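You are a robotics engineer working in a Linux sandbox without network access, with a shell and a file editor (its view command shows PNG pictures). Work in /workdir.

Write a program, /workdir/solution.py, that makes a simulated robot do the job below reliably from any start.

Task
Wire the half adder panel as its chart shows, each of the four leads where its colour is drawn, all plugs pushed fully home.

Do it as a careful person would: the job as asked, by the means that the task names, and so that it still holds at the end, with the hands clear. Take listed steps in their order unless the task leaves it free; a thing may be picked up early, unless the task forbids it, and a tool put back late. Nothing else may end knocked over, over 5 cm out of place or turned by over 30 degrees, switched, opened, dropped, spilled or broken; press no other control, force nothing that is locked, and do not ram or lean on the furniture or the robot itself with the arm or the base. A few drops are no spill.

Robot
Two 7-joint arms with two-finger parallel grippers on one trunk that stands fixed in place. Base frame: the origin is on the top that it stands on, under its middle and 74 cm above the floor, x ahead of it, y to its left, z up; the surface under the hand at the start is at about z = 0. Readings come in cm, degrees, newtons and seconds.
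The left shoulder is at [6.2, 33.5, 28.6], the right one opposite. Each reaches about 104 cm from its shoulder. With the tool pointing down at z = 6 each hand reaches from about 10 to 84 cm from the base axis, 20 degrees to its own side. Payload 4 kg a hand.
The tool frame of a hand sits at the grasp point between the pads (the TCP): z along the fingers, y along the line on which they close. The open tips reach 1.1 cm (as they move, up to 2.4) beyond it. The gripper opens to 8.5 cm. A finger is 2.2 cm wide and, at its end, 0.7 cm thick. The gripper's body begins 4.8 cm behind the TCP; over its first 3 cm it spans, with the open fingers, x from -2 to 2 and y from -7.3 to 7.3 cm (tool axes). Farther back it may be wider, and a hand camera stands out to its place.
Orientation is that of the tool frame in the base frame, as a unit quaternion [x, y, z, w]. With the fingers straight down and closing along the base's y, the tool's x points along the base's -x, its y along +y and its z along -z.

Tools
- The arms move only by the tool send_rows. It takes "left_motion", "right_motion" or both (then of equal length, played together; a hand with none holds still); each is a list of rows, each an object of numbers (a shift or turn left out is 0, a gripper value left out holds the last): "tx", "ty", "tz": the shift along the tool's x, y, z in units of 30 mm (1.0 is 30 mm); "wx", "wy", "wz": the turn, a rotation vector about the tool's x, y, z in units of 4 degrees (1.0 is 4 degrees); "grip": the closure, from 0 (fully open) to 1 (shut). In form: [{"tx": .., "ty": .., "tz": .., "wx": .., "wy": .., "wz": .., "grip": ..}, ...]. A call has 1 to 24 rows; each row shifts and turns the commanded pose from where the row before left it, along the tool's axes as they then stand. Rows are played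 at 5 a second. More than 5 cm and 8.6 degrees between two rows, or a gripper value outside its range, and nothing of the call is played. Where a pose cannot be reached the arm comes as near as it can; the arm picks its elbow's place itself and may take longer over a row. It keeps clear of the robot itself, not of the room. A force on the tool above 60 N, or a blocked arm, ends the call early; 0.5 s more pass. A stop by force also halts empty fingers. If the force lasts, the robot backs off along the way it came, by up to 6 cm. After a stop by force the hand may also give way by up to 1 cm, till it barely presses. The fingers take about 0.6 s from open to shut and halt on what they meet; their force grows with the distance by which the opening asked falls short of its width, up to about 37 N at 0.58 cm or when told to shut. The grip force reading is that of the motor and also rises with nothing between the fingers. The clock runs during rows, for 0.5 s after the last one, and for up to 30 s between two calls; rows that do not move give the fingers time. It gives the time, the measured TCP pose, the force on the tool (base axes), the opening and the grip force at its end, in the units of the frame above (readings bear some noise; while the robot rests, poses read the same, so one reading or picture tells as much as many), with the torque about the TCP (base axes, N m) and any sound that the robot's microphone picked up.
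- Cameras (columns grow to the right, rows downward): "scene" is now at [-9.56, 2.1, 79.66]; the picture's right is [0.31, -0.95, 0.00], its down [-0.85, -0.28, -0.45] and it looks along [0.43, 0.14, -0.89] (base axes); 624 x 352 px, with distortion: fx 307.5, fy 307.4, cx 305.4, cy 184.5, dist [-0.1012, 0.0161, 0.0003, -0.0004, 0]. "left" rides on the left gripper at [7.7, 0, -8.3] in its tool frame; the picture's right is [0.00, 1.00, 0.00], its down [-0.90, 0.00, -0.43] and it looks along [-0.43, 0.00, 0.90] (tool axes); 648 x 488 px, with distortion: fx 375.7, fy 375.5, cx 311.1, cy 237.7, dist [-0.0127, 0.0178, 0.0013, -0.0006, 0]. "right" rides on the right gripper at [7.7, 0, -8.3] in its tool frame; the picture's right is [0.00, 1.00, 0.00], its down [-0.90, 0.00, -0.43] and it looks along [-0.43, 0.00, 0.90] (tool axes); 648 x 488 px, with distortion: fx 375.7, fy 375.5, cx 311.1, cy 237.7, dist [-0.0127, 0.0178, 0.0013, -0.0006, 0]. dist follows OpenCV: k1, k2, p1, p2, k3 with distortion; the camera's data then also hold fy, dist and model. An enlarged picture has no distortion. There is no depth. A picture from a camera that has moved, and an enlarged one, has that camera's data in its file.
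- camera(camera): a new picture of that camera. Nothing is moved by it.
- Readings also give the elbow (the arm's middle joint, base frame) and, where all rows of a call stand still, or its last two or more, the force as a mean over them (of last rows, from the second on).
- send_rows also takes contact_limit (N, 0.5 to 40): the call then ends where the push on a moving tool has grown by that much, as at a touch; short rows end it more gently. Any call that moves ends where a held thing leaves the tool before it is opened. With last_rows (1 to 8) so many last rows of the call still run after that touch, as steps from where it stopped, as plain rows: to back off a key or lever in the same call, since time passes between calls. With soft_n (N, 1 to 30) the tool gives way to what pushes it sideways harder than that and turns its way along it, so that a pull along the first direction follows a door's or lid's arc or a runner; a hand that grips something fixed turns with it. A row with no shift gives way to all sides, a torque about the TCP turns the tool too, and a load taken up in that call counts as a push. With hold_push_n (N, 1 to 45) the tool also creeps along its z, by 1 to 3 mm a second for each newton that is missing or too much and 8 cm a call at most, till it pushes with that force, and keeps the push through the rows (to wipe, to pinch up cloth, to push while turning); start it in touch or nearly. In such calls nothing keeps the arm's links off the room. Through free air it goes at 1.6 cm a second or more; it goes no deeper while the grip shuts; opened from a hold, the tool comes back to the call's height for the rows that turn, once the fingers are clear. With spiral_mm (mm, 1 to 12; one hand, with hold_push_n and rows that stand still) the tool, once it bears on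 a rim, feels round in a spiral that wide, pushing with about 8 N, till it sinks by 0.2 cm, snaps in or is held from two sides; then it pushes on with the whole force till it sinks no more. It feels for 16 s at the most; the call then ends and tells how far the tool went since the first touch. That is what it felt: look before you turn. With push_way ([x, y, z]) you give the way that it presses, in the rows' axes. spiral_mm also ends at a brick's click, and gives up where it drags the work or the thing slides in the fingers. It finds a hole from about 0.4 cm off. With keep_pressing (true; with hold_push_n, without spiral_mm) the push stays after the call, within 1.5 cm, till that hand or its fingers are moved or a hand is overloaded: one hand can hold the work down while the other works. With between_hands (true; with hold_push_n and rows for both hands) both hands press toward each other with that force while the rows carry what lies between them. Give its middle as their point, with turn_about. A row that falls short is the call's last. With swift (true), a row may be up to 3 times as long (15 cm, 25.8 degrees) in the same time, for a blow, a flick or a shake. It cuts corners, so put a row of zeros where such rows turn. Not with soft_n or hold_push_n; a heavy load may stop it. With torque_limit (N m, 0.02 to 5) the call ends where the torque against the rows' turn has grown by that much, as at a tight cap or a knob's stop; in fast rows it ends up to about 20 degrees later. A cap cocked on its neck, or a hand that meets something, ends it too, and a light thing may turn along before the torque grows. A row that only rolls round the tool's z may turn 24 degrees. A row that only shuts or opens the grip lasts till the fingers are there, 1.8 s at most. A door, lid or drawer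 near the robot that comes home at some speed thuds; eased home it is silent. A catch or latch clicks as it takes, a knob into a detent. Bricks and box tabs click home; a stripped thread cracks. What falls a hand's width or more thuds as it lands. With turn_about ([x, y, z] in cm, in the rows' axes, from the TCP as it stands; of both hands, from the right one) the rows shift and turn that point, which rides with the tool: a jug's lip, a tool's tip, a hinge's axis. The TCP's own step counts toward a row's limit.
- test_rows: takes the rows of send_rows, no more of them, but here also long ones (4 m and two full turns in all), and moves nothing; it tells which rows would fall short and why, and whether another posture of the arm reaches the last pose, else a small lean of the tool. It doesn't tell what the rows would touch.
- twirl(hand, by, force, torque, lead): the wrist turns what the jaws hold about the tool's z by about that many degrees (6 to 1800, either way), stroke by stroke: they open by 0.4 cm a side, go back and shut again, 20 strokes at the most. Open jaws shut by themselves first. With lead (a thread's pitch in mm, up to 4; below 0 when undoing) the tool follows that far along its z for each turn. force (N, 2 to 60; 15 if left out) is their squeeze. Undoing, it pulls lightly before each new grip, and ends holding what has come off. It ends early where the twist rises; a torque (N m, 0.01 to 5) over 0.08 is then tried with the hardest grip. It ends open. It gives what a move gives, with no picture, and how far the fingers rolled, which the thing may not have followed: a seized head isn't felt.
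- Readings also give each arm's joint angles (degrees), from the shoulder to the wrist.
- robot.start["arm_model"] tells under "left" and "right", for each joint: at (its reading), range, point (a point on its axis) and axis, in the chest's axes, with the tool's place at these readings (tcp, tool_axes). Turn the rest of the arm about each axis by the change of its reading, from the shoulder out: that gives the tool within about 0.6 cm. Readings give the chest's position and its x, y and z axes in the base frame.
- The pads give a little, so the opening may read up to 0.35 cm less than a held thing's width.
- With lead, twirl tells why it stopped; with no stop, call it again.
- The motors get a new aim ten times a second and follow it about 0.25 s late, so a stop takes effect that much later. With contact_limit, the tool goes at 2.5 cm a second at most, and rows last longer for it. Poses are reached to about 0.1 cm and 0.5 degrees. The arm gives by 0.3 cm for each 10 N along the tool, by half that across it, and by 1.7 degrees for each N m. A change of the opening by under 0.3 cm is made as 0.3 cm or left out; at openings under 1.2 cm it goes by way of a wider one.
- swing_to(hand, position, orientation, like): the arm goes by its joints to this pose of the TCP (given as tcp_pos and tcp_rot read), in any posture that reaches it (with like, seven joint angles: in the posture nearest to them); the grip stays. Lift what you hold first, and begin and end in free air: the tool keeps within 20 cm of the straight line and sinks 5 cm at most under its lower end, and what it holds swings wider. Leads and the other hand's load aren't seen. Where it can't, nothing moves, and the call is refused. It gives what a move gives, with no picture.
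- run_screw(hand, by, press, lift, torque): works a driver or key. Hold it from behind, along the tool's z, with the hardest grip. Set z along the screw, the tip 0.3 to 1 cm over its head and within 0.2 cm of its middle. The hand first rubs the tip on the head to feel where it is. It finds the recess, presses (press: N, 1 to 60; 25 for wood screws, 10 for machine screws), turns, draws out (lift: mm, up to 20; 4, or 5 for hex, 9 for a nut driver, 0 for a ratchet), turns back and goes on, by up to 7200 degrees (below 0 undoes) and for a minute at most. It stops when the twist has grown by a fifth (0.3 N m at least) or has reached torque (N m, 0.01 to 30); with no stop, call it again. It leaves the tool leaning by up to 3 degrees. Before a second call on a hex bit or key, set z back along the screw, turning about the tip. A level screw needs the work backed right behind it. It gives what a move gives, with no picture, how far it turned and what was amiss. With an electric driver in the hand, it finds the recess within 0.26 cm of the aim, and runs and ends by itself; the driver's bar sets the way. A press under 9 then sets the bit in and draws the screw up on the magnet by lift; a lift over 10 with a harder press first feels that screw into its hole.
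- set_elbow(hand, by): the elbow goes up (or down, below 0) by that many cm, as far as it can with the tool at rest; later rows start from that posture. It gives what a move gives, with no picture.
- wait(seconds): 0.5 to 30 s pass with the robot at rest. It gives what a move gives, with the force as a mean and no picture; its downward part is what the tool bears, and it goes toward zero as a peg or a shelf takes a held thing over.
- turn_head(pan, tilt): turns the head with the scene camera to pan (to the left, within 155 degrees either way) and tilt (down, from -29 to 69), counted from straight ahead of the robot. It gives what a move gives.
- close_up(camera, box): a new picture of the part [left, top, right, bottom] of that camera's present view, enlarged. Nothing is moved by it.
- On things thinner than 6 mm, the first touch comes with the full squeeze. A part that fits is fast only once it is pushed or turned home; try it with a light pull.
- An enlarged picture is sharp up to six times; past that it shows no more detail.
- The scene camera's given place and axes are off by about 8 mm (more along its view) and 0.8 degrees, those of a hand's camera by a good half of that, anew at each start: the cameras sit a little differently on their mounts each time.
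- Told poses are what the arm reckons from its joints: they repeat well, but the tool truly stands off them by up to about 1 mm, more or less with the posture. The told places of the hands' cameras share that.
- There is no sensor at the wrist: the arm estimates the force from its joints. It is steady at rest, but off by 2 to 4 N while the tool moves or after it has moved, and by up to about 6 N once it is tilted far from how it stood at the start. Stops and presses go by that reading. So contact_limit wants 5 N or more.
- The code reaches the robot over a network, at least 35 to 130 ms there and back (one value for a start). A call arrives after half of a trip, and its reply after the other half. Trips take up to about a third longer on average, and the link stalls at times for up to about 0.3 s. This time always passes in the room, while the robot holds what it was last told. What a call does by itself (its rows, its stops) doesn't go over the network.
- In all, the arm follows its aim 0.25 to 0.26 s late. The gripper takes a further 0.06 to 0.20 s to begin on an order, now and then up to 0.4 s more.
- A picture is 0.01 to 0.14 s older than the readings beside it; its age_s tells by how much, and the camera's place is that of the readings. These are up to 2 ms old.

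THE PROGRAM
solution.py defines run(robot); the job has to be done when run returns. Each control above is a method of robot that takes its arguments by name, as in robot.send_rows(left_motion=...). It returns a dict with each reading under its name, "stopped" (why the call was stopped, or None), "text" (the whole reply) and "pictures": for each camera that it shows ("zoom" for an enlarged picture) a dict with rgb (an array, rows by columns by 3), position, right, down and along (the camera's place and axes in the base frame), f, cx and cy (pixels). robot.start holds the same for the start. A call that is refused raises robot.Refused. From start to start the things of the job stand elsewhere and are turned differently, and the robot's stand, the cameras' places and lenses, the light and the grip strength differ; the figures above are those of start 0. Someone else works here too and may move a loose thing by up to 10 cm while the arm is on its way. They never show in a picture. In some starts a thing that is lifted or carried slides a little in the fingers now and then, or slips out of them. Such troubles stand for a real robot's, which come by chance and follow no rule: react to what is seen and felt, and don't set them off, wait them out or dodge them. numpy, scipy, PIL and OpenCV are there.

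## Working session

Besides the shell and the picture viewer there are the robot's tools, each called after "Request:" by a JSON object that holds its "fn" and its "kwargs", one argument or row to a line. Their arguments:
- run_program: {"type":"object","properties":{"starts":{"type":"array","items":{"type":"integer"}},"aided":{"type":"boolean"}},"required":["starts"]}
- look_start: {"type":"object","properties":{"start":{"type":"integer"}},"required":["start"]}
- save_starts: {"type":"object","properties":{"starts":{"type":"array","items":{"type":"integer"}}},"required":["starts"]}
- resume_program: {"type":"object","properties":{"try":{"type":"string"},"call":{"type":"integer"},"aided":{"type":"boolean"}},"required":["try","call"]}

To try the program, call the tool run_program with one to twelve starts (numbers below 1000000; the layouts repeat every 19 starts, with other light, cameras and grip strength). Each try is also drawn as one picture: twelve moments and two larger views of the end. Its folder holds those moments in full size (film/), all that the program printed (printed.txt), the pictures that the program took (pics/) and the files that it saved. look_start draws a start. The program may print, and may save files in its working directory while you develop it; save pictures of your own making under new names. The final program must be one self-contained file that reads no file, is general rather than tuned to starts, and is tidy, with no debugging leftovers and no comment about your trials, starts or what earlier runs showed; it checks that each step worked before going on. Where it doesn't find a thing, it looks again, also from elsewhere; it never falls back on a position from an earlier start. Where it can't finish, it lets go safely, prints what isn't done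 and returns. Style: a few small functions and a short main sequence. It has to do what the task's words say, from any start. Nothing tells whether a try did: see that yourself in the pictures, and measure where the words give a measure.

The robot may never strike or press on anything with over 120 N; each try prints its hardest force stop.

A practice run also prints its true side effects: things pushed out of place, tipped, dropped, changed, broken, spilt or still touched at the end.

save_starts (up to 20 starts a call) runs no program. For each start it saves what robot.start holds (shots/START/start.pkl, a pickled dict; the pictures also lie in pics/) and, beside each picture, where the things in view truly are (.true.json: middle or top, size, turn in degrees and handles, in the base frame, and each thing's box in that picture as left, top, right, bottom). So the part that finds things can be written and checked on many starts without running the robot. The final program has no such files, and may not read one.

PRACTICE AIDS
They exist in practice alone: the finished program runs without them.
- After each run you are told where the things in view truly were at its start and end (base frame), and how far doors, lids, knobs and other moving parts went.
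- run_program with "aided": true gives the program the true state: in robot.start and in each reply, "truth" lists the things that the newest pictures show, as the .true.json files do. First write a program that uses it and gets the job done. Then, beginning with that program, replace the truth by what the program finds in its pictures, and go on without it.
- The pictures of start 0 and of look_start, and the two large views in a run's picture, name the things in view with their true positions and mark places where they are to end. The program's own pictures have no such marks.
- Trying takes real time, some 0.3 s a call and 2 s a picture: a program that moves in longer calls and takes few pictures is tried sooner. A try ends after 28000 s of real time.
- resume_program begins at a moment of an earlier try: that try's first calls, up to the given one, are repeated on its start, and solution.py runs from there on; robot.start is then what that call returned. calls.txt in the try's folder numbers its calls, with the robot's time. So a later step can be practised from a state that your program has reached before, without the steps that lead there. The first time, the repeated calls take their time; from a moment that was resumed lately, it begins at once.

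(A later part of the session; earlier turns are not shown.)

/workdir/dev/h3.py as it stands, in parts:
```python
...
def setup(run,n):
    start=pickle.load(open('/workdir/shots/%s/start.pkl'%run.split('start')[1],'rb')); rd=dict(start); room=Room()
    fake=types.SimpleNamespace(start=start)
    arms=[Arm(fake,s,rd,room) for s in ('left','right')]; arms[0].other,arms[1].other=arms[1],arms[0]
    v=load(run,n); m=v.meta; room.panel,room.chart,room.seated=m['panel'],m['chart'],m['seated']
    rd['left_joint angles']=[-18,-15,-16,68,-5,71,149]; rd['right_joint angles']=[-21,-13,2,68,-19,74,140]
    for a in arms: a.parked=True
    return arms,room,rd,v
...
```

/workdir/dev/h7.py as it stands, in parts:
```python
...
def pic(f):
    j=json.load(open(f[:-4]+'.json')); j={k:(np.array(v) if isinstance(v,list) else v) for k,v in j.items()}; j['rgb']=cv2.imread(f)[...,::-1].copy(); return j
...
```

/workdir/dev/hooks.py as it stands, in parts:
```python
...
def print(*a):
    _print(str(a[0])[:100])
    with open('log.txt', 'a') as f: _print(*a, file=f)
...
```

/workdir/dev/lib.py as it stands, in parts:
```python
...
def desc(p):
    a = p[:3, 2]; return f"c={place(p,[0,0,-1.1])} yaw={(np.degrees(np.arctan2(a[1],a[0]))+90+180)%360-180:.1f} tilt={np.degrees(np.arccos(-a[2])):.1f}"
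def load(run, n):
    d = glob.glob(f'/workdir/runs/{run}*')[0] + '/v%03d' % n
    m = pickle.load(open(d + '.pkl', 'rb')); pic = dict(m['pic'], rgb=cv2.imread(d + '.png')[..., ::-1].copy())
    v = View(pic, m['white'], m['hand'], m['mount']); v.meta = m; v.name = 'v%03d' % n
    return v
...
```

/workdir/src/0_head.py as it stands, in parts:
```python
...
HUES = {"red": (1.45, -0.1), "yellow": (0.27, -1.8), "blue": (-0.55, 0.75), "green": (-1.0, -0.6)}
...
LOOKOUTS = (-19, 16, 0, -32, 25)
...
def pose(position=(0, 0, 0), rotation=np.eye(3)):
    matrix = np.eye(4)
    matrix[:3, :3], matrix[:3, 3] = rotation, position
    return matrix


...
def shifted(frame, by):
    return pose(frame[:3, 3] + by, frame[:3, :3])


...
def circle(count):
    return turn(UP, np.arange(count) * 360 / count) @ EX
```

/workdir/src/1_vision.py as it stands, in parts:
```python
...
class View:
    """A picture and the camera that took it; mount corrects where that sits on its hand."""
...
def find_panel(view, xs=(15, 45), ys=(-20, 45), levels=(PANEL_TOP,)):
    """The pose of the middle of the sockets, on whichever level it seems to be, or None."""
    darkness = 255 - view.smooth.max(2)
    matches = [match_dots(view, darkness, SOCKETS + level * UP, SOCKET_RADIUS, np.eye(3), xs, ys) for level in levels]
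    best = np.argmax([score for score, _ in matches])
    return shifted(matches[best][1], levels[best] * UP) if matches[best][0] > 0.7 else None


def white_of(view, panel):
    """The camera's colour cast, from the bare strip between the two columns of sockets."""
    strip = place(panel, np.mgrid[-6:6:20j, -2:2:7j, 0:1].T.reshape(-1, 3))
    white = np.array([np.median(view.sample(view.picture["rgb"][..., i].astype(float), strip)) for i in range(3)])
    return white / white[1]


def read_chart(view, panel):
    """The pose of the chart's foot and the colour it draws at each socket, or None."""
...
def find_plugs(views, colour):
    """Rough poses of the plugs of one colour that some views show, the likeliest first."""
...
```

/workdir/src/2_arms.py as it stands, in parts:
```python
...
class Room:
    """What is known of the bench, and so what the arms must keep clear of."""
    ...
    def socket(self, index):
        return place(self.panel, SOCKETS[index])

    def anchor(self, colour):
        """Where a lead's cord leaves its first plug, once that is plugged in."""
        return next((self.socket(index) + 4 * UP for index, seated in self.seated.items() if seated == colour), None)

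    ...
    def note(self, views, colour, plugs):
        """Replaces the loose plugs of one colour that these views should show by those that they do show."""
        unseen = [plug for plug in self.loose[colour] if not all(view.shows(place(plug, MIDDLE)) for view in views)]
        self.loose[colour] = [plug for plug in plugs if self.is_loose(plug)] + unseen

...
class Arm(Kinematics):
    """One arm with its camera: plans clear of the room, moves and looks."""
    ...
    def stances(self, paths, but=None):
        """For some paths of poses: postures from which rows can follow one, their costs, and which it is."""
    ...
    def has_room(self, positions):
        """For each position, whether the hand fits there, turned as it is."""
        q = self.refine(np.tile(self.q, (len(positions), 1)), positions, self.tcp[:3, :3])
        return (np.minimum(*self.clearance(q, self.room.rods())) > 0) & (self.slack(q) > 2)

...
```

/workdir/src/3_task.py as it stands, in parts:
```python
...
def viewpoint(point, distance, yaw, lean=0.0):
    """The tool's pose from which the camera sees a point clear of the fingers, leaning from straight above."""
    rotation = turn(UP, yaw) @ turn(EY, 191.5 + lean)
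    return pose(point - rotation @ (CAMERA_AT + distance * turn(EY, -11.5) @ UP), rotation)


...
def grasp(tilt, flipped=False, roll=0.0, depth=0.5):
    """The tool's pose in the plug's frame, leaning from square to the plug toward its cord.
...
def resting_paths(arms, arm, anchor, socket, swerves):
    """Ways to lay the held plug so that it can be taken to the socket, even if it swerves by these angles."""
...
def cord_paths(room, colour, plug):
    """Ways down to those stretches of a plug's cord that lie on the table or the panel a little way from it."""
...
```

```bash
cd /workdir; cat src/3_task.py
```

```text
# ---------------------------------------------------------------- getting to know the bench

def viewpoint(point, distance, yaw, lean=0.0):
    """The tool's pose from which the camera sees a point clear of the fingers, leaning from straight above."""
    rotation = turn(UP, yaw) @ turn(EY, 191.5 + lean)
    return pose(point - rotation @ (CAMERA_AT + distance * turn(EY, -11.5) @ UP), rotation)


def scene_pictures(robot):
    yield robot.camera(camera="scene")["pictures"]["scene"]
    for pan, tilt in ((10, 55), (35, 60), (-10, 60), (20, 45)):
        robot.turn_head(pan=pan, tilt=tilt)
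        yield robot.camera(camera="scene")["pictures"]["scene"]


def locate_panel(robot, arms):
    for picture in scene_pictures(robot):
        panel = find_panel(View(picture))
        if panel is not None:
            return panel
        for arm in arms:
            arm.shift(5 * UP - 2 * EX)
    raise Setback("the panel was not found")


def learn_wiring(robot, room):
    """Notes where the chart stands and gives the colour that it draws at each socket."""
    for picture in scene_pictures(robot):
        panel = find_panel(View(picture))
        chart = panel is not None and read_chart(View(picture, white_of(View(picture), panel)), panel)
        if chart:
            room.chart = shifted(chart[0], -panel[:3, 3] * [1, 1, 0])
            return chart[1]
    raise Setback("the chart could not be read")


def calibrate(arm):
    """Finds how the hand's camera really sits, and the panel's exact place; tells whether that worked."""
    room, views = arm.room, []
    for lean in (15, -15, 15, 0, -15, 15, 0):
        targets = [viewpoint(room.panel[:3, 3], 25, yaw, lean) for yaw in range(0, 360, 15)]
        paths = [[target @ pose([0, side, 0]) for side in (-6, 6)] for target in targets
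                 if all(target[:3, 1] @ view.hand[:3, 1] < 0.6 for view in views[-4:])]
        with suppress(Setback):
            views += arm.look_along(paths, room.panel[:3, 3], 1.3)
            found = len(views) >= 6 and fit_mount(views, room.panel)
            if found:
                arm.mount, room.panel = found
                arm.white = white_of(views[-1], room.panel)
                return True
    return False


def look_down(arms, spot, zoom):
    """Three views of a spot from above, taken by the handier arm."""
    above = np.clip(spot, [17, -99, 0], arms[0].room.panel[:3, 3] + [8, 19, 0])
    paths = [[viewpoint(above + size * corner, 42, yaw, lean) for corner in circle(3)] for size in (-6, 6)
             for yaw in (-105, -90, -75, 75, 90, 105) for lean in (-10, 0, 10)]
    arm = min(arms, key=lambda arm: arm.stances(paths)[1].min(initial=1e3) + SWITCH_COST * arm.parked)
    return arm.look_along(paths, spot, zoom)


def examine(arms, spot):
    """Looks closely round a spot and notes the exact poses of the loose plugs there."""
    views = look_down(arms, spot, 3.5)
    for colour in HUES:
        fits = [fit_plug(views, colour, rough) for rough in find_plugs(views, colour)[:4]]
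        arms[0].room.note(views, colour, [settled(plug, views[0].eye) for plug, shares in fits if np.median(shares) > 0.45])


def search(arms, colour):
    """The loose plugs of one colour, looked for first where that lead was last seen."""
    room = arms[0].room
    middle = room.panel[:3, 3] * [1, 1, 0]
    last = np.mean([plug[1, 3] - middle[1] for plug in room.loose[colour]] or LOOKOUTS[:1])
    for x, y in product((-6, 3), sorted(LOOKOUTS, key=lambda y: abs(y - np.clip(1.3 * last, -19, 16)))):
        room.views = look_down(arms, middle + [x, y, 0], 1)
        for name in HUES:
            room.note(room.views, name, find_plugs(room.views, name))
        rough, looked_at = list(room.loose[colour]), []
        for spot in [place(plug, MIDDLE) for plug in rough[:3]]:
            if all(np.linalg.norm(spot - other) > 4.5 for other in looked_at):
                examine(arms, spot)
                looked_at.append(spot)
        plugs = [plug for plug in room.loose[colour] if not any(plug is other for other in rough)]
        if plugs:
            return plugs
    raise Setback(f"no loose {colour} plug was found")


# ---------------------------------------------------------------- taking a plug and laying it down

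def grasp(tilt, flipped=False, roll=0.0, depth=0.5):
    """The tool's pose in the plug's frame, leaning from square to the plug toward its cord.

    The fingertips reach past the plug's axis by depth.
    """
    rotation = turn(EY, tilt - 90) @ turn(UP, 180 * flipped)
    tip = FINGER_TIP @ rotation.T
    return pose(rotation=turn(UP, roll)) @ pose([-depth - tip[:, 0].min(), 0, -1.37 - tip[:, 2].mean()], rotation)


def way_down(low):
    return [shifted(low, share * max(HOVER - low[2, 3], 8) * UP) for share in (1, 0.6, 0.25, 0)]


def pick_paths(plug, holds):
    """Two ways to the plug for each hold; they begin a little aside, where the camera gets a second view."""
    paths = [way_down(plug @ hold) for hold in holds]
    return [[path[0] @ pose([-3.5, side, -3.0])] + path for path in paths for side in (-4, 4)]


def socket_paths(socket, hold):
    """Ways into a socket from every side, each ending with the open hand drawn back."""
    homes = [pose(socket, turn(UP, side) @ PIN_DOWN) @ hold for side in range(0, 360, 15)]
    return [way_down(home) + [home @ pose([0, 0, -4])] for home in homes]


def rolls(plug):
    """From which sides a plug may be taken: from above if it lies, from all round if it stands."""
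    return range(0, 360, 30) if abs(plug[2, 2]) > 0.6 else [0]


def plan_pick(arms, plugs, socket):
    """The best arm, plug, holds and stances from which the plug can go straight on into the socket, or None."""
    plans = []
    for arm in sorted(arms, key=lambda arm: arm.parked):
        for tilt, penalty in ((45, 0), (50, 10), (40, 25)):
            ends, end_costs, _ = arm.stances(socket_paths(socket, grasp(tilt)))
            for plug in plugs if len(ends) else []:
                holds = [grasp(tilt, roll=roll) for roll in rolls(plug)]
                goals, costs, indices = arm.stances(pick_paths(plug, holds), plug)
                costs = 3 * (costs + (end_costs + effort(goals[:, None], ends)).min(1))
                total = (costs + effort(arm.q, goals)).min(initial=np.inf) / 3 + penalty + SWITCH_COST * arm.parked
                plans.append((total, arm, plug, holds, (goals, costs, indices)))
        if min([plan[0] for plan in plans], default=np.inf) < 2 * SWITCH_COST:
            break
    return best_of(plans)


def plan_rescue(arms, plugs):
    """Like plan_pick, but with any hold that will lift one of the plugs."""
    plans = []
    for arm, plug in product(arms, plugs):
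        holds = [grasp(tilt, flipped, roll, 0.3) for tilt in (30, 15, 0, -15, -30, -45) for flipped in (False, True)
                 for roll in {*rolls(plug), -15, 15}]
        goals, costs, indices = arm.stances(pick_paths(plug, holds), plug)
        costs = costs + 200 * np.abs([hold[0, 1] for hold in holds])[indices // 2]
        total = (costs + effort(arm.q, goals) / 3).min(initial=np.inf) + SWITCH_COST * arm.parked
        plans.append((total, arm, plug, holds, (goals, 3 * costs, indices)))
    return best_of(plans)


def best_of(plans):
    plans = [plan for plan in plans if plan[0] < np.inf]
    return min(plans, key=lambda plan: plan[0] + 2 * plan[1].room.whim(1))[1:] if plans else None


def close_in(arm, colour, plug, hold):
    """Comes down to just over a plug, looking at it on the way; gives its pose as seen last."""
    views = [arm.look(place(plug, MIDDLE), 2.5)]
    for stage, limits in ((0, {}), (2, {"contact_limit": 12})):
        if arm.move(way_down(plug @ hold)[stage], **limits):
            raise Setback("something is in the way above the plug")
        views.append(arm.look(place(plug, MIDDLE), 2.2))
        seen, shares = fit_plug(views, colour, plug, (0.2, 0.5, 0.5, 8, 2))
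        if shares[1:].min() < 0.4 or np.linalg.norm(seen[:3, 2] - plug[:3, 2]) > 0.25:
            raise Setback(f"the {colour} plug is not where it was seen")
        plug = seen if abs(seen[2, 2]) > 0.6 else settled(seen, views[-1].eye)
    return plug


def pick(colour, arm, plug, holds, stances):
    """Takes a plug and lifts it; the arm then knows its hold, which is the tool's pose in the plug's frame."""
    arm.other.park()
    hold = holds[arm.travel(*stances) // 2]
    known, plug = plug, close_in(arm, colour, plug, hold)
    if arm.move(plug @ hold, 0.3, contact_limit=8):
        arm.shift(0.1 * UP)
    for _ in range(2):
        held = np.linalg.inv(arm.tcp) @ plug
        if np.linalg.norm(np.linalg.inv(held)[:3, 3] - hold[:3, 3]) > 0.55:
            raise Setback("the fingers did not get round the plug")
        arm.grip(1.0)
        if arm.has_plug:
            break
        arm.grip(JAWS_OPEN)
        arm.shift(0.3 * UP)
    else:
        raise Setback("the fingers did not close on the plug alone")
    # The pads centre the plug and turn two of its flats toward themselves.
    face, pin = held[:3, 3] * [1, 0, 1], unit(held[:3, 2] * [1, 0, 1])
    arm.hold = np.linalg.inv(pose(face, axes_of(pin, pin[0] * EY)))
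    if arm.move(way_down(arm.tcp)[0], contact_limit=20) or not arm.has_plug:
        raise Setback("the plug did not come up with the hand")
    arm.room.loose[colour] = [other for other in arm.room.loose[colour] if other is not known]


def resting_poses(arm, anchor):
    """Poses for the held plug on free table; first those that are near and point away from the panel."""
    room, rods = arm.room, arm.room.rods()
    middle = room.panel[:3, 3] * [1, 1, 0]
    spots = middle + np.mgrid[-22:9:3, -31:26:3, 0.6:1].T.reshape(-1, 3)
    plugs = [lying_pose(spot, pin) for spot, pin in product(spots, circle(12))
             if anchor is None or np.linalg.norm(spot - 1.5 * pin - anchor) < CORD_REACH - 2]
    plugs.sort(key=lambda plug: np.linalg.norm(plug[:2, 3] - arm.tcp[:2, 3]) - 20 * unit(plug[:3, 3] - middle) @ plug[:3, 2]
               + 0.1 * room.whim(1))
    for plug in plugs:
        patch = place(plug, np.mgrid[-0.3:0, -2:2.1:0.25, -4:1.6:0.25].T.reshape(-1, 3))
        if room.distance(patch + UP, rods).min() > 1.2:
            yield plug, room.is_bare(patch)


def resting_paths(arms, arm, anchor, socket, swerves):
    """Ways to lay the held plug so that it can be taken to the socket, even if it swerves by these angles."""
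    takers = [each for each in arms if len(each.stances(socket_paths(socket, grasp(45)))[0])]

    def is_handy(plug):
        return any(each.stances(pick_paths(plug, [grasp(45)]))[1].min(initial=np.inf) < 60 for each in takers)

    for plug, bare in resting_poses(arm, anchor):
        path = way_down(plug @ arm.hold)
        if (bare or len(swerves) < 2) and all(is_handy(plug @ pose(rotation=turn(EX, angle))) for angle in swerves):
            if len(arm.stances([path])[0]):
                yield path


def lay_down(arms, arm, colour, socket):
    """Lays the held plug where it is easy to take, else on any free spot, else on what is under it."""
    anchor = arm.room.anchor(colour)
    low = shifted(arm.tcp, -arm.tcp[2, 3] * UP)
    for swerves in ((0, 20, -20), (0,), ()):
        with suppress(Setback):
            low = arm.visit(list(islice(resting_paths(arms, arm, anchor, socket, swerves), 6)), anchor)[-1]
            break
    if arm.has_plug:
        arm.move(shifted(low, 0.1 * UP), contact_limit=8)
    withdraw(arm)


def withdraw(arm):
    """Lets go and draws the hand back and up."""
    arm.hold = None
    arm.grip(JAWS_OPEN)
    if arm.tcp[2, 3] < HOVER - 2:
        arm.move(arm.tcp @ pose([0, 0, -4]), contact_limit=12)
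        arm.shift((HOVER + 1 - arm.tcp[2, 3]) * UP)


def cord_paths(room, colour, plug):
    """Ways down to those stretches of a plug's cord that lie on the table or the panel a little way from it."""
    paths = []
    for level in (0.2, PANEL_TOP + 0.2):
        points = place(plug, MIDDLE) * [1, 1, 0] + np.mgrid[-14:14:0.15, -14:14:0.15, level:level + 1].T.reshape(-1, 3)
        cord = points[np.min([view.sample(view.tint(colour), points) for view in room.views], 0) > 0.5]
        for point in RANDOM.permutation(cord)[:40]:
            near = cord[np.linalg.norm(cord - point, axis=1) < 1.2]
            _, spreads, ways = np.linalg.svd(near - near.mean(0))
            if len(near) > 10 and spreads[0] > 3 * spreads[1] and 4 < np.linalg.norm(point - place(plug, MIDDLE)) < 14:
                stretch = lying_pose(near.mean(0) + 1.37 * ways[0], ways[0])
                paths += [way_down(stretch @ grasp(0, flipped, depth=0.1)) for flipped in (False, True)]
    return paths


def tug(arms, colour, plug):
    """Draws a plug that no hand can get at out by its cord."""
    paths = cord_paths(arms[0].room, colour, plug)
    arm = min(arms, key=lambda arm: arm.stances(paths)[1].min(initial=1e3) + SWITCH_COST * arm.parked)
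    top, *_, low = arm.visit(paths)
    if arm.move(low, contact_limit=8):
        arm.shift(0.1 * UP)
    arm.grip(1.0)
    arm.move(top, contact_limit=8)
    arm.move(shifted(low, 2 * UP), contact_limit=8)
    withdraw(arm)


def fetch(arms, colour, socket):
    """Takes a loose plug so that it can go into the socket, first laying it handier if need be; gives the arm."""
    for _ in range(4):
        plugs = search(arms, colour)
        plan = plan_pick(arms, plugs, socket)
        if plan:
            pick(colour, *plan)
            return plan[0]
        plan = plan_rescue(arms, plugs)
        if plan:
            pick(colour, *plan)
            lay_down(arms, plan[0], colour, socket)
        else:
            tug(arms, colour, plugs[0])
    raise Setback(f"no {colour} plug lies so that it can be plugged in")


# ---------------------------------------------------------------- plugging in
# A seat is the pose that the held plug will have when it is home.

def tip_over(arm, seat, height, aside=0):
    """The tool's pose that puts the pin's tip that high over the panel."""
    return shifted(seat, (PIN + height) * UP + aside) @ arm.hold


def check_hold(arm, colour):
    """Looks how the plug sits between the fingers now; gives the view."""
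    if not arm.has_plug:
        raise Setback("the plug has slipped from the fingers")
    view = arm.look(place(arm.plug, [0, 0, -0.7]), 2.2)
    plug, shares = fit_plug([view], colour, arm.plug, (0.03, 0.1, 0.5, 2, 2))
    if shares.min() > 0.25:
        arm.hold = np.linalg.inv(plug) @ arm.tcp
    return view


def sight_socket(views, guess):
    """The point nearest to the lines of sight to a socket, drawn gently toward the guess."""
    weights = np.diag([0.02, 0.02, 0.3])
    pulls = weights @ guess
    for view in views:
        middle = socket_middle(view, guess)
        if middle is not None:
            ray = unit(middle - view.eye)
            across = np.eye(3) - np.outer(ray, ray)
            weights, pulls = weights + across, pulls + across @ middle
    return np.linalg.solve(weights, pulls)


def bring_over(arm, colour, socket):
    """Carries the held plug to just over a socket; gives its seat as seen from there."""
    paths = socket_paths(socket, arm.hold)
    blind = [200 * arm.room.hides(socket, place(path[3], CAMERA_AT)) for path in paths]
    seat = arm.visit(paths, arm.room.anchor(colour), blind)[3] @ np.linalg.inv(arm.hold)
    views = [arm.look(socket, 3)]
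    check_hold(arm, colour)
    arm.move(tip_over(arm, seat, 1.0), contact_limit=12)
    return pose(sight_socket(views + [check_hold(arm, colour)], socket), seat[:3, :3])


def sweep(arm, seat, cord):
    """Pushes a cord, given by points from the socket, away with the pin, set down on the barest side."""
    ways, at = circle(16), tip_over(arm, seat, 0.1)[:3, 3]
    fits = np.cumprod([arm.has_room(at + reach * ways) for reach in (-1.1, 1.2, 1.8, 2.4, 3.0)], 0).sum(0)
    gaps = np.linalg.norm(cord + 1.1 * ways[:, None], axis=-1).min(1)
    best = np.argmax(np.minimum(gaps, 0.9) + 0.15 * fits + 0.3 * RANDOM.random(len(ways)) + 9 * (fits > 1))
    if fits[best] > 1:
        arm.move(tip_over(arm, seat, 0.7, -1.1 * ways[best]), contact_limit=8)
        arm.shift(-0.9 * UP, 0.1, contact_limit=8)
        arm.shift(0.12 * UP)
        arm.shift((1.1 + 0.6 * fits[best]) * ways[best], contact_limit=8)
        arm.shift(0.9 * UP)
        arm.move(tip_over(arm, seat, 1.0), contact_limit=12)


def clear_socket(arm, colour, seat, radius):
    """Sweeps away cords that lie this near to the socket, where the plug would come to stand on them."""
    around = (np.arange(0.1, 2, 0.1)[:, None, None] * circle(48)).reshape(-1, 3)
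    for _ in range(3):
        arm.move(tip_over(arm, seat, 0.35), contact_limit=12)
        view = check_hold(arm, colour)
        cord = around[view.sample(view.tint(), seat[:3, 3] + around + 0.17 * UP) > 0.5]
        if np.sum(np.linalg.norm(cord, axis=1) < radius) < 4:
            return
        arm.shift(0.5 * UP)
        sweep(arm, seat, cord)


def enter(arm, seat):
    """Feels for the hole with the pin, along the camera's line of sight, where the tip's place is least sure."""
    for offset in (0, 0.17, -0.17, 0.34, -0.34, 0.51, -0.51):
        for height in (0.3, 0.2):
            arm.move(tip_over(arm, seat, height, offset * seat[:3, 0]))
        arm.shift(-0.85 * UP, 0.07, contact_limit=11)
        if arm.plug[2, 3] - PIN < seat[2, 3] - 0.24:
            if offset:
                arm.shift(-offset * seat[:3, 0])
            return
        arm.shift(0.5 * UP)
    raise Setback("the pin did not find the socket")


def bear(arm, force, zero):
    """Presses straight down, or eases off, till the plug bears that force."""
    for _ in range(8):
        missing = force - (arm.reading("contact_force")[2] - zero)
        if abs(missing) < 2.5:
            break
        arm.shift(-missing / STIFFNESS * UP, 0.15)


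def let_go_and_look(arm, colour, seat):
    """Opens the fingers; gives the pose of the plug in its socket as seen, or as reckoned if it is hidden."""
    reckoned = shifted(seat, max(arm.plug[2, 3] - seat[2, 3], 0 if "snap" in arm.heard else 0.4) * UP)
    arm.grip(JAWS_OPEN)
    view = arm.look(place(seat, MIDDLE), 2.2)
    fits = [fit_plug([view], colour, shifted(seat, rise * UP), (0.02, 0.1, 0.5, 2, 1)) for rise in (0, 0.3, 0.6)]
    plug, shares = max(fits, key=lambda fit: fit[1].min())
    return plug if shares.min() > 0.3 else reckoned


def push_home(arm, colour, seat, zero):
    """Pushes a plug that stands in its socket; tells whether it then sits on the panel, else holds it again."""
    arm.heard, rise = "", PIN
    for force in (26, 30, 34):
        bear(arm, force, zero)
        bear(arm, 0, zero)
        plug = let_go_and_look(arm, colour, seat)
        before, rise = rise, plug[2, 3] - seat[2, 3]
        if rise < 0.14:
            return True
        arm.hold = grasp(np.degrees(np.arcsin(arm.hold[2, 2])))
        arm.move(plug @ arm.hold, contact_limit=12)
        arm.grip(1.0)
        if not arm.has_plug or before - rise < 0.05:
            break
    return False


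def plug_in(arms, colour, index):
    """Fetches a plug of this colour and pushes it home in that socket; if it stays high, draws it and tries again."""
    socket = arms[0].room.socket(index)
    arm = fetch(arms, colour, socket)
    seat = bring_over(arm, colour, socket)
    zero = arm.reading("contact_force")[2]
    for radius in (0.6, 1.1, 1.6):
        clear_socket(arm, colour, seat, radius)
        enter(arm, seat)
        if push_home(arm, colour, seat, zero):
            arm.room.seated[index] = colour
            return withdraw(arm)
        arm.move(tip_over(arm, seat, 1.0), 0.3)
    raise Setback("the plug does not go home")


def recover(arms, colour, socket):
    """After a setback: lays down what a hand still holds and takes the hands up."""
    for arm in arms:
        if arm.hold is not None and arm.has_plug:
            if arm.tcp[2, 3] < HOVER - 2:
                arm.move(way_down(arm.tcp)[0], contact_limit=30)
            lay_down(arms, arm, colour, socket)
        elif not arm.parked:
            withdraw(arm)


def wire(arms, colour, index):
    """Plugs one socket, and starts over in another way after a setback."""
    room = arms[0].room
    for room.setbacks in range(TRIES):
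        try:
            plug_in(arms, colour, index)
            break
        except Setback as setback:
            print(f"{SOCKET_NAMES[index]}: {setback}")
            recover(arms, colour, room.socket(index))
    room.setbacks = 0


def inspect(arms):
    """Looks the panel over and forgets every plug that is no longer in its socket."""
    room = arms[0].room
    views = look_down(arms, room.panel[:3, 3], 3)
    for index, colour in list(room.seated.items()):
        plug, shares = fit_plug(views, colour, pose(room.socket(index), PIN_DOWN), (0.1, 0.1, 0.5, 1, 1))
        if shares.max() < 0.2 or plug[2, 3] - room.panel[2, 3] > 0.6:
            del room.seated[index]


# ---------------------------------------------------------------- the job

def get_ready(robot, arms):
    """Finds the panel and reads the chart; gives the wiring and the arms that can work at the panel."""
    room = arms[0].room
    room.panel = locate_panel(robot, arms)
    for arm in arms:
        arm.grip(JAWS_OPEN)
        arm.park()
    wiring = learn_wiring(robot, room)
    workers = [arm for arm in arms if calibrate(arm)]
    if not workers:
        raise Setback("neither hand's camera could make out the sockets")
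    return wiring, workers


def run(robot):
    readings, room = dict(robot.start), Room()
    arms = [Arm(robot, side, readings, room) for side in ("left", "right")]
    arms[0].other, arms[1].other = arms[1], arms[0]
    try:
        wiring, workers = get_ready(robot, arms)
        for _ in range(ROUNDS):
            for index in [index for index in ORDER if index not in room.seated]:
                wire(workers, wiring[index], index)
            inspect(workers)
            if len(room.seated) == len(SOCKETS):
                break
        for arm in arms:
            arm.park()
    except Setback as setback:
        print(f"Stopped: {setback}")
    missing = [name for index, name in enumerate(SOCKET_NAMES) if index not in room.seated]
    print(f"Not plugged: {', '.join(missing)}" if missing else "All eight plugs are home.")
```

```bash
cd /workdir; cat build.sh dev/hooks.py dev/h3.py dev/lib.py dev/sum.sh; ls runs dev shots | head -150
```

```text
#!/bin/sh
cd /workdir
if [ "$1" = final ]; then cat src/*.py > solution.py; else cat src/*.py dev/hooks.py $1 > solution.py; fi
python -c "import ast;ast.parse(open('solution.py').read())"; wc -l solution.py


# ================================================================ development hooks
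import pickle, time, os
np.set_printoptions(precision=2, suppress=True, linewidth=200)
DEV = dict(n=0, truth=None, clock=0, t0=time.time())
_print = print
def log(*a):
    with open('log.txt', 'a') as f: _print('[%5.0f|%4.0f]' % (DEV['clock'], time.time() - DEV['t0']), *a, file=f)
def print(*a):
    _print(str(a[0])[:100])
    with open('log.txt', 'a') as f: _print(*a, file=f)
LIMIT = 1500
def restore(robot, run, n, colour=None):
    import types
    start = pickle.load(open('/workdir/shots/%s/start.pkl' % run.split('start')[1], 'rb'))
    now = dict(robot.start); readings = dict(start); room = Room()
    fake = types.SimpleNamespace(start=start)
    arms = [Arm(fake, side, readings, room) for side in ('left', 'right')]
    arms[0].other, arms[1].other = arms[1], arms[0]
    readings.update(now); readings.update(robot.wait(seconds=0.5))
    for k in range(1, n + 1):
        m = pickle.load(open('/workdir/runs/%s/v%03d.pkl' % (run, k), 'rb'))
        arm = arms[m['side'] == 'right']; arm.mount, arm.white = m['mount'], m['white']
    room.panel, room.chart, room.seated = m['panel'], m['chart'], m['seated']
    for a in arms: a.robot = robot; a.parked = a.tcp[2, 3] > 60
    DEV.update(room=room, colour=colour)
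    if colour:
        arm.hold = grasp(45)
        for _ in range(2): check_hold(arm, colour)
    return arms, arm, room
def desc(p):
    a = p[:3, 2]; return f"c={place(p,[0,0,-1.1])} yaw={(np.degrees(np.arctan2(a[1],a[0]))+90+180)%360-180:.1f} tilt={np.degrees(np.arccos(np.clip(-a[2],-1,1))):.1f}"
def truth_near(colour, p=None):
    T = [t for t in (DEV['truth'] or []) if t['name'] == colour + ' banana plug']
    if p is not None: T = sorted(T, key=lambda t: np.linalg.norm(t['centre'] - place(p, [0, 0, -1.1])))[:1]
    return ' TRUE ' + '; '.join(f"{t['centre']} {t['yaw']} {t['tilt']}" for t in T) if T else ''
_call = Arm.call
def call(self, control, **k):
    try: r = _call(self, control, **k)
    except Setback as e: log('NOTE refused', str(e)[:60], self.q.round(), np.round(k.get('like', 0))); raise
    DEV['clock'] = self.readings.get('clock', 0)
    if DEV['clock'] > LIMIT: raise SystemExit('time cap')
    if r.get('truth') is not None: DEV['truth'] = r['truth']
    if r.get('stopped'): log('  STOP', self.side, control, r['stopped'][:150], self.q, self.tcp[:3, 3])
    if control == 'swing_to':
        d = np.abs(self.q - k['like']).max()
        if d > 8: log('  swing off', np.array(k['like']), self.q)
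    for line in r.get('text', '').split('\n'):
        if 'out of reach' in line or 'sound' in line or 'heard' in line: log('  TEXT', line[:200], r.get('heard'))
    return r
Arm.call = call
_look = Arm.look
def look(self, at, zoom):
    DEV['room'] = self.room; v = _look(self, at, zoom); DEV['n'] += 1; v.name = 'v%03d' % DEV['n']
    pic = dict(v.picture); pic.pop('rgb')
    cv2.imwrite(v.name + '.png', v.picture['rgb'][..., ::-1], [cv2.IMWRITE_PNG_COMPRESSION, 1])
    pickle.dump(dict(pic=pic, white=self.white, hand=self.tcp, mount=self.mount, truth=DEV['truth'], panel=self.room.panel,
                     chart=self.room.chart, seated=dict(self.room.seated), side=self.side), open(v.name + '.pkl', 'wb'))
    return v
Arm.look = look
_travel = Arm.travel
def travel(self, goals, costs, indices, anchor=None):
    i = _travel(self, goals, costs, indices, anchor); log(' travel', self.side, 'n', len(goals), 'i', i, 'q', self.q.round(), 'tcp', self.tcp[:3, 3].round(1)); return i
Arm.travel = travel
_grip = Arm.grip
def grip(self, c):
    _grip(self, c); w = self.reading('gripper_width')
    if c > 0.9: log(' grip', w, self.reading('gripper_force'), 'F', self.reading('contact_force'), 'tcp', self.tcp[:3, 3])
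    return w
Arm.grip = grip
DEPTH = [0]
_fit_plug = fit_plug
def fit_plug(views, colour, guess, *a, **k):
    p, s = _fit_plug(views, colour, guess, *a, **k)
    if not DEPTH[0] and (a or colour == DEV.get('colour')):
        d = np.linalg.inv(guess) @ p
        log(' fit', [v.name for v in views], np.array(s), desc(p), 'd', d[:3, 3], Rotation.from_matrix(d[:3, :3]).as_rotvec(degrees=True)[:2].round(1), truth_near(colour, p))
    return p, s
_find_plugs = find_plugs
def find_plugs(views, colour):
    DEPTH[0] += 1
    try: f = _find_plugs(views, colour)
    finally: DEPTH[0] -= 1
    g = [p for p in f if DEV['room'].is_loose(p)]
    if g and views[0].focal[0] < 400 and colour == DEV.get('colour'): log(' find', views[0].name, colour, [desc(p) for p in g], truth_near(colour))
    return f
find_plugs = find_plugs
def traced(name, show=lambda r: '', before=None):
    f = globals()[name]
    def g(*a, **k):
        if before: log(name, before(*a, **k))
        r = f(*a, **k)
        if show: log(' ' + name + ' ->', show(r))
        return r
    globals()[name] = g
traced('locate_panel', lambda r: r[:3, 3])
traced('learn_wiring', lambda r: r)
traced('fit_mount', lambda r: r and (r[0][:3, 3], Rotation.from_matrix(r[0][:3, :3]).as_rotvec(degrees=True), r[1][:3, 3], np.degrees(r[1][1, 0]).round(2)))
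traced('white_of', lambda r: r)
traced('plug_in', None, lambda arms, c, i: (DEV.update(colour=c), f'======== {c} {i} cpu {time.process_time():.0f}')[1])
traced('plan_pick', lambda r: r and (r[0].side, desc(r[1])))
traced('plan_rescue', lambda r: r and (r[0].side, desc(r[1])))
traced('lay_down', None, lambda *a: '')
traced('inspect', None, lambda *a: '')
traced('tug', None, lambda *a: 'NOTE')
traced('sweep', None, lambda arm, seat, cord: 'NOTE %.2f' % np.linalg.norm(cord, axis=1).min())
traced('cord_paths', lambda r: len(r))
_lgl = let_go_and_look
def let_go_and_look(arm, colour, seat):
    reck = arm.plug[2, 3] - seat[2, 3]; p = _lgl(arm, colour, seat)
    T = sorted([t for t in (DEV['truth'] or []) if t['name'] == colour + ' banana plug'], key=lambda t: np.linalg.norm(t['centre'] - seat[:3, 3]))
    log('NOTE rise %.2f/%.2f' % (p[2, 3] - seat[2, 3], reck), '(%.1f)' % (T[0]['centre'][2] - 4.5) if T else '')
    return p
_enter = enter
def enter(arm, seat):
    _enter(arm, seat); log(' entered', (arm.plug[:3, 3] - seat[:3, 3] - PIN * UP), 'F', arm.reading('contact_force'))
_withdraw = withdraw
def withdraw(arm):
    if arm.hold is not None: log(' release', desc(arm.plug), 'F', arm.reading('contact_force'))
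    _withdraw(arm)
traced('sight_socket', lambda r: r)
_bear = bear
def bear(arm, force, zero):
    _bear(arm, force, zero); log(' bear', force, 'F', arm.reading('contact_force'), 'tcp', arm.tcp[:3, 3]) if force else None
import sys,types; sys.path.insert(0,'dev')
from lib import *
def setup(run,n):
    start=pickle.load(open('/workdir/shots/%s/start.pkl'%run.split('start')[1],'rb')); rd=dict(start); room=Room()
    fake=types.SimpleNamespace(start=start)
    arms=[Arm(fake,s,rd,room) for s in ('left','right')]; arms[0].other,arms[1].other=arms[1],arms[0]
    v=load(run,n); m=v.meta; room.panel,room.chart,room.seated=m['panel'],m['chart'],m['seated']
    rd['left_joint angles']=[-18,-15,-16,68,-5,71,149]; rd['right_joint angles']=[-21,-13,2,68,-19,74,140]
    for a in arms: a.parked=True
    return arms,room,rd,v
if __name__=='__main__':
    arms,room,rd,v=setup('012_start8',182)
    for q in ([-97,-38,-35,118,-22,96,141],[-34,-23,-20,118,-9,84,107]):
        q=np.array([q],float); P,T,A=arms[0].forward(q); print(P[0],A[0,3],arms[0].clearance(q,room.rods()))
    print(room.panel[:3,3])
import glob, pickle, json, time, sys
exec(''.join(open(f).read() for f in sorted(glob.glob('/workdir/src/*.py'))))
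np.set_printoptions(precision=2, suppress=True, linewidth=180)
def hand_of(s, h): return pose(s[h + '_tcp_pos'], Rotation.from_quat(s[h + '_tcp_rot']).as_matrix())
def draw(view, plugs, zoom=1, gamma=0.7):
    im = (255 * np.clip(view.picture['rgb'] / 255, 0, 1) ** gamma).astype(np.uint8)
    im = cv2.resize(im, None, fx=zoom, fy=zoom, interpolation=cv2.INTER_CUBIC)
    px = lambda P: ((view.pixels(P) + 0.5) * zoom - 0.5)
    for p in plugs:
        h = cv2.convexHull(px(place(p, BODY)).astype(np.float32))
        cv2.polylines(im, [(h * 16).astype(np.int32)], True, (0, 255, 255), 1, cv2.LINE_AA, 4)
        a, b = (px(place(p, [[0, 0, 0], [0, 0, PIN]])) * 16).astype(int)
        cv2.line(im, tuple(a), tuple(b), (255, 0, 255), 1, cv2.LINE_AA, 4)
    return im
def sheet(ims, cols, name='/workdir/pics/m.png'):
    h, w = max(i.shape[0] for i in ims), max(i.shape[1] for i in ims)
    W = np.zeros((h * -(-len(ims) // cols), w * cols, 3), np.uint8)
    for k, i in enumerate(ims): W[h * (k // cols):h * (k // cols) + i.shape[0], w * (k % cols):w * (k % cols) + i.shape[1]] = i
    cv2.imwrite(name, W[..., ::-1])
def desc(p):
    a = p[:3, 2]; return f"c={place(p,[0,0,-1.1])} yaw={(np.degrees(np.arctan2(a[1],a[0]))+90+180)%360-180:.1f} tilt={np.degrees(np.arccos(-a[2])):.1f}"
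def load(run, n):
    d = glob.glob(f'/workdir/runs/{run}*')[0] + '/v%03d' % n
    m = pickle.load(open(d + '.pkl', 'rb')); pic = dict(m['pic'], rgb=cv2.imread(d + '.png')[..., ::-1].copy())
    v = View(pic, m['white'], m['hand'], m['mount']); v.meta = m; v.name = 'v%03d' % n
    return v
def truths(v, colour): return [t for t in (v.meta['truth'] or []) if t['name'] == colour + ' banana plug']
def truth_pose(t):
    a=np.radians(t['yaw']-90); ph=np.radians(t['tilt']); pin=np.array([np.cos(a)*np.sin(ph),np.sin(a)*np.sin(ph),-np.cos(ph)])
    return lying_pose(np.array(t['centre'])+1.1*pin,pin)
#!/bin/sh
# short digest of a run's log
for d in "$@"; do f=$d/log.txt; [ -f $f ] || f=$d/printed.txt; echo "--- $d"
grep -E "plug_in|^[A-Z]|STOP|TEXT|lay_down|inspect|NOTE" $f | sed -E 's/^\[ *([0-9]+)\| *[0-9]+\] +/\1 /; s/plug_in ======== /\n/; s/ cpu [0-9]+//; s/STOP (left|right) (send_rows|swing_to) stopped( in row [0-9]+)? \((left|right) hand\): /STOP /; s/the force on the tool changed by as much as was asked.*/touch/; s/TEXT heard: ([a-z]+) .*/\1/; s/; the commanded.*//' | cut -c1-90 | tr '\n' '|' | sed -E 's/[0-9]+ \|([a-z]+ [0-9])/\n\1/g'; echo; done
dev:
base.py
cases.pkl
h1.py
h2.py
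h3.py
h4.py
h5.py
h6.py
h7.py
hooks.py
kin.py
lib.py
mont.py
sum.sh
t1.py
t2.py
t3.py
t4.py
t5.py
t6.py
t7.py
t8.py
t9.py
track.py
u1.py
u10.py
u2.py
u3.py
u4.py
u5.py
u6.py
u7.py
u8.py
u9.py
x_elbow.py
x_spiral.py
x_wall.py

runs:
002_start1
003_start0
004_start0
005_start1
006_start1
007_start1
008_start3
009_start3
009_start6
009_start8
010_start6
011_start1
011_start6
012_start0
012_start13
012_start18
012_start3
012_start6
012_start8
013_start8

shots:
0
1
10
11
12
13
14
15
16
17
18
2
3
4
5
6
7
8
9
```

```bash
cd /workdir; cat dev/h7.py; cat > dev/k1.py <<'EOF'
import sys,types; sys.path.insert(0,'dev')
from lib import *
def mk(s):
    start=pickle.load(open('/workdir/shots/%d/start.pkl'%s,'rb')); rd=dict(start); room=Room()
    fake=types.SimpleNamespace(start=start)
    arms=[Arm(fake,x,rd,room) for x in ('left','right')]; arms[0].other,arms[1].other=arms[1],arms[0]
    v=View(start['pictures']['scene']); p=find_panel(v)
    room.panel=p
    ch=None
    if p is not None:
        ch=read_chart(View(start['pictures']['scene'],white_of(v,p)),p)
        if ch: room.chart=shifted(ch[0],-p[:3,3]*[1,1,0])
    rd['left_joint angles']=[-18,-15,-16,68,-5,71,149]; rd['right_joint angles']=[-21,-13,2,68,-19,74,140]
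    for a in arms: a.parked=True
    return arms,room,rd,ch
if __name__=='__main__':
  for s in range(19):
    arms,room,rd,ch=mk(s)
    if room.panel is None: print(s,'no panel'); continue
    out=[]
    t=time.time()
    for arm in arms:
        for lean in (15,-15,0):
            targets=[viewpoint(room.panel[:3,3],25,yaw,lean) for yaw in range(0,360,15)]
            paths=[[target@pose([0,side,0]) for side in (-6,6)] for target in targets]
            g,c,i=arm.stances(paths); out.append(len(set(i)))
    lk=[]
    middle=room.panel[:3,3]*[1,1,0]
    for y in LOOKOUTS:
        spot=middle+[-6,y,0]
        above = np.clip(spot, [17, -99, 0], room.panel[:3, 3] + [8, 19, 0])
        paths = [[viewpoint(above + size * corner, 42, yaw, lean) for corner in circle(3)] for size in (-6, 6)
             for yaw in (-105, -90, -75, 75, 90, 105) for lean in (-10, 0, 10)]
        lk.append([int(a.stances(paths)[1].min(initial=999)) for a in arms])
    print(s,room.panel[:2,3],bool(ch),out,lk,'%.1f'%(time.time()-t))
EOF
python dev/k1.py
```

```text
import sys; sys.path.insert(0,'dev')
from lib import *
def pic(f):
    j=json.load(open(f[:-4]+'.json')); j={k:(np.array(v) if isinstance(v,list) else v) for k,v in j.items()}; j['rgb']=cv2.imread(f)[...,::-1].copy(); return j
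if __name__=='__main__':
  for f in sorted(glob.glob('runs/012_start18/pics/01*_scene.png')):
    p=pic(f); panel=find_panel(View(p)); view=View(p,white_of(View(p),panel))
    tilt = turn(EY, -CHART_SLOPE); dots = (CHART_SCALE * SOCKETS + [14.6, 3.3, 0]) @ tilt.T
    x, y = panel[:2, 3]
    score, foot = match_dots(view, view.tint(), dots, 1.0, tilt, (x + 8, x + 36), (y - 25, y + 25))
    spots = place(foot, dots[:, None] + 0.5 * circle(8) @ tilt.T)
    shares = np.array([view.sample(view.tint(colour), spots).mean(1) for colour in HUES])
    print(f,score,foot[:3,3],panel[:3,3]); print(shares)
0 [32.63 12.63] True [16, 24, 24, 12, 24, 24] [[1, 0], [1, 0], [1, 0], [0, 0], [2, 0]] 6.0
1 [32.08 13.94] True [16, 24, 24, 13, 24, 24] [[0, 0], [2, 0], [1, 0], [0, 0], [2, 0]] 5.8
2 [32.52 27.41] True [16, 24, 17, 9, 7, 9] [[0, 0], [1, 0], [0, 0], [0, 0], [0, 0]] 5.2
3 [31.97 14.16] False [16, 24, 24, 13, 24, 24] [[0, 0], [2, 0], [1, 0], [0, 0], [2, 0]] 6.7
4 [32.3 14.6] True [17, 24, 24, 12, 24, 24] [[0, 0], [2, 0], [1, 0], [0, 0], [2, 0]] 5.7
5 [34.6  13.18] True [17, 24, 24, 16, 24, 24] [[1, 0], [1, 0], [1, 0], [0, 0], [1, 0]] 5.8
6 [31.53 11.97] True [17, 24, 24, 14, 24, 24] [[1, 0], [2, 0], [1, 0], [0, 0], [2, 0]] 6.7
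7 [31.32 13.51] True [16, 24, 24, 12, 24, 24] [[0, 0], [2, 0], [1, 0], [0, 0], [2, 0]] 5.8
8 [22.99 13.62] False [15, 24, 16, 12, 24, 24] [[1, 0], [14, 0], [4, 0], [0, 0], [10, 0]] 5.6
9 [32.19 13.07] True [16, 24, 24, 12, 24, 24] [[0, 0], [2, 0], [1, 0], [0, 0], [2, 0]] 5.9
10 [34.49 12.3 ] True [18, 24, 24, 15, 24, 24] [[0, 0], [1, 0], [1, 0], [0, 0], [1, 0]] 5.6
11 [32.74 13.18] True [17, 24, 24, 12, 24, 24] [[0, 0], [1, 0], [1, 0], [0, 0], [2, 0]] 5.6
12 [32.19 13.51] True [16, 24, 24, 12, 24, 24] [[0, 0], [2, 0], [1, 0], [0, 0], [2, 0]] 6.1
13 [30.99 13.4 ] False [16, 24, 24, 12, 24, 24] [[0, 0], [2, 0], [1, 0], [0, 0], [2, 0]] 5.5
14 [33.83 13.18] True [17, 24, 24, 13, 24, 24] [[1, 0], [1, 0], [1, 0], [0, 0], [2, 0]] 5.7
15 [32.85 22.16] True [16, 24, 20, 9, 20, 11] [[1, 0], [0, 0], [0, 0], [0, 0], [0, 0]] 6.0
16 [32.3  12.63] True [16, 24, 24, 12, 24, 24] [[1, 0], [1, 0], [1, 0], [0, 0], [2, 0]] 5.5
17 [34.05 13.07] True [17, 24, 24, 14, 24, 24] [[1, 0], [1, 0], [1, 0], [0, 0], [1, 0]] 5.4
18 [26.83 34.09] False [15, 24, 13, 5, 7, 5] [[0, 0], [0, 94], [0, 0], [0, 0], [0, 999]] 5.4
```

```bash
cd /workdir; cat > dev/k2.py <<'EOF'
import sys,types; sys.path.insert(0,'dev')
from lib import *
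from h7 import pic
from h3 import setup
for r in (0,3,6,8,13,18):
  for f in sorted(glob.glob('runs/012_start%d/pics/0[01]*_scene.png'%r))[:3]:
    p=pic(f); panel=find_panel(View(p))
    ch=panel is not None and read_chart(View(p,white_of(View(p),panel)),panel)
    print(f, ch and ch[1])
arms,room,rd,v=setup('012_start8',182)
room.views=[load('012_start8',n) for n in range(170,183) if load('012_start8',n).focal[0]<400][-2:]
print([x.name for x in room.views], room.seated)
for c in HUES: room.note(room.views,c,find_plugs(room.views,c)); print(c,[desc(p) for p in room.loose[c]])
arm=arms[1]; rd['right_tcp_pos']=[20,-5,14]
for hold in (grasp(45),grasp(0),grasp(-30,True)):
  arm.hold=hold
  for sw in ((0,20,-20),(0,),()):
    t=time.time(); ps=list(islice(resting_paths(arms,arm,room.anchor('red'),room.socket(0),sw),6)); print(sw,len(ps),'%.1f'%(time.time()-t),[desc(p[-1]@np.linalg.inv(hold)) for p in ps[:2]])
rd['right_joint angles']=[42.4, 20.9, -3.1, 89.0, 1.2, 70.0, 134.3]
print(arm.has_room(np.array([[37.6,-1.6,26.],[37.6,-1.6,20]])))
for c in HUES:
  for p in room.loose[c]:
    t=time.time(); ps=cord_paths(room,c,p); print(c,len(ps),[int(a.stances(ps)[1].min(initial=999)) for a in arms],time.time()-t)
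EOF
python dev/k2.py
```

```text
runs/012_start0/pics/000_scene.png ['red', 'yellow', 'blue', 'green', 'red', 'blue', 'yellow', 'green']
runs/012_start0/pics/001_scene.png ['red', 'yellow', 'blue', 'green', 'red', 'blue', 'yellow', 'green']
runs/012_start0/pics/010_scene.png ['red', 'yellow', 'blue', 'green', 'red', 'blue', 'yellow', 'green']
runs/012_start3/pics/000_scene.png None
runs/012_start3/pics/001_scene.png None
runs/012_start3/pics/009_scene.png ['red', 'yellow', 'blue', 'green', 'red', 'blue', 'yellow', 'green']
runs/012_start6/pics/000_scene.png ['red', 'yellow', 'blue', 'green', 'red', 'blue', 'yellow', 'green']
runs/012_start6/pics/001_scene.png ['red', 'yellow', 'blue', 'green', 'red', 'blue', 'yellow', 'green']
runs/012_start6/pics/007_scene.png ['red', 'yellow', 'blue', 'green', 'red', 'blue', 'yellow', 'green']
runs/012_start8/pics/000_scene.png None
runs/012_start8/pics/001_scene.png None
runs/012_start8/pics/009_scene.png ['red', 'yellow', 'blue', 'green', 'red', 'blue', 'yellow', 'green']
runs/012_start13/pics/000_scene.png None
runs/012_start13/pics/001_scene.png None
runs/012_start13/pics/010_scene.png ['red', 'yellow', 'blue', 'green', 'red', 'blue', 'yellow', 'green']
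runs/012_start18/pics/000_scene.png None
runs/012_start18/pics/001_scene.png None
runs/012_start18/pics/010_scene.png ['red', 'yellow', 'blue', 'green', 'red', 'blue', 'yellow', 'green']
['v181', 'v182'] {4: 'red', 1: 'yellow', 5: 'blue', 2: 'blue', 6: 'yellow', 3: 'green'}
red []
yellow []
blue []
green []
(0, 20, -20) 6 3.8 ['c=[21.46 -8.03  0.6 ] yaw=0.0 tilt=90.0', 'c=[19.01 -8.18  0.6 ] yaw=-30.0 tilt=90.0']
(0,) 6 2.6 ['c=[21.46 -8.03  0.6 ] yaw=0.0 tilt=90.0', 'c=[18.46 -8.03  0.6 ] yaw=0.0 tilt=90.0']
() 6 1.6 ['c=[21.46 -8.03  0.6 ] yaw=0.0 tilt=90.0', 'c=[18.46 -8.03  0.6 ] yaw=0.0 tilt=90.0']
(0, 20, -20) 6 3.7 ['c=[21.46 -8.03  0.6 ] yaw=0.0 tilt=90.0', 'c=[19.01 -8.18  0.6 ] yaw=-30.0 tilt=90.0']
(0,) 6 1.9 ['c=[21.46 -8.03  0.6 ] yaw=0.0 tilt=90.0', 'c=[18.46 -8.03  0.6 ] yaw=0.0 tilt=90.0']
() 6 1.1 ['c=[21.46 -5.03  0.6 ] yaw=0.0 tilt=90.0', 'c=[18.46 -5.03  0.6 ] yaw=0.0 tilt=90.0']
(0, 20, -20) 4 40.1 ['c=[26.91 -8.18  0.6 ] yaw=30.0 tilt=90.0', 'c=[ 26.91 -11.18   0.6 ] yaw=30.0 tilt=90.0']
(0,) 6 6.5 ['c=[23.91 -8.18  0.6 ] yaw=30.0 tilt=90.0', 'c=[26.91 -8.18  0.6 ] yaw=30.0 tilt=90.0']
() 6 1.3 ['c=[20.91 -5.18  0.6 ] yaw=30.0 tilt=90.0', 'c=[23.91 -5.18  0.6 ] yaw=30.0 tilt=90.0']
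[ True  True]
```

```bash
cd /workdir; ./build.sh; df -h /workdir | tail -1; du -sh runs
```

```text
1359 solution.py
/dev/vda        252G  2.8G   79G   4% /
1.4G	runs
```

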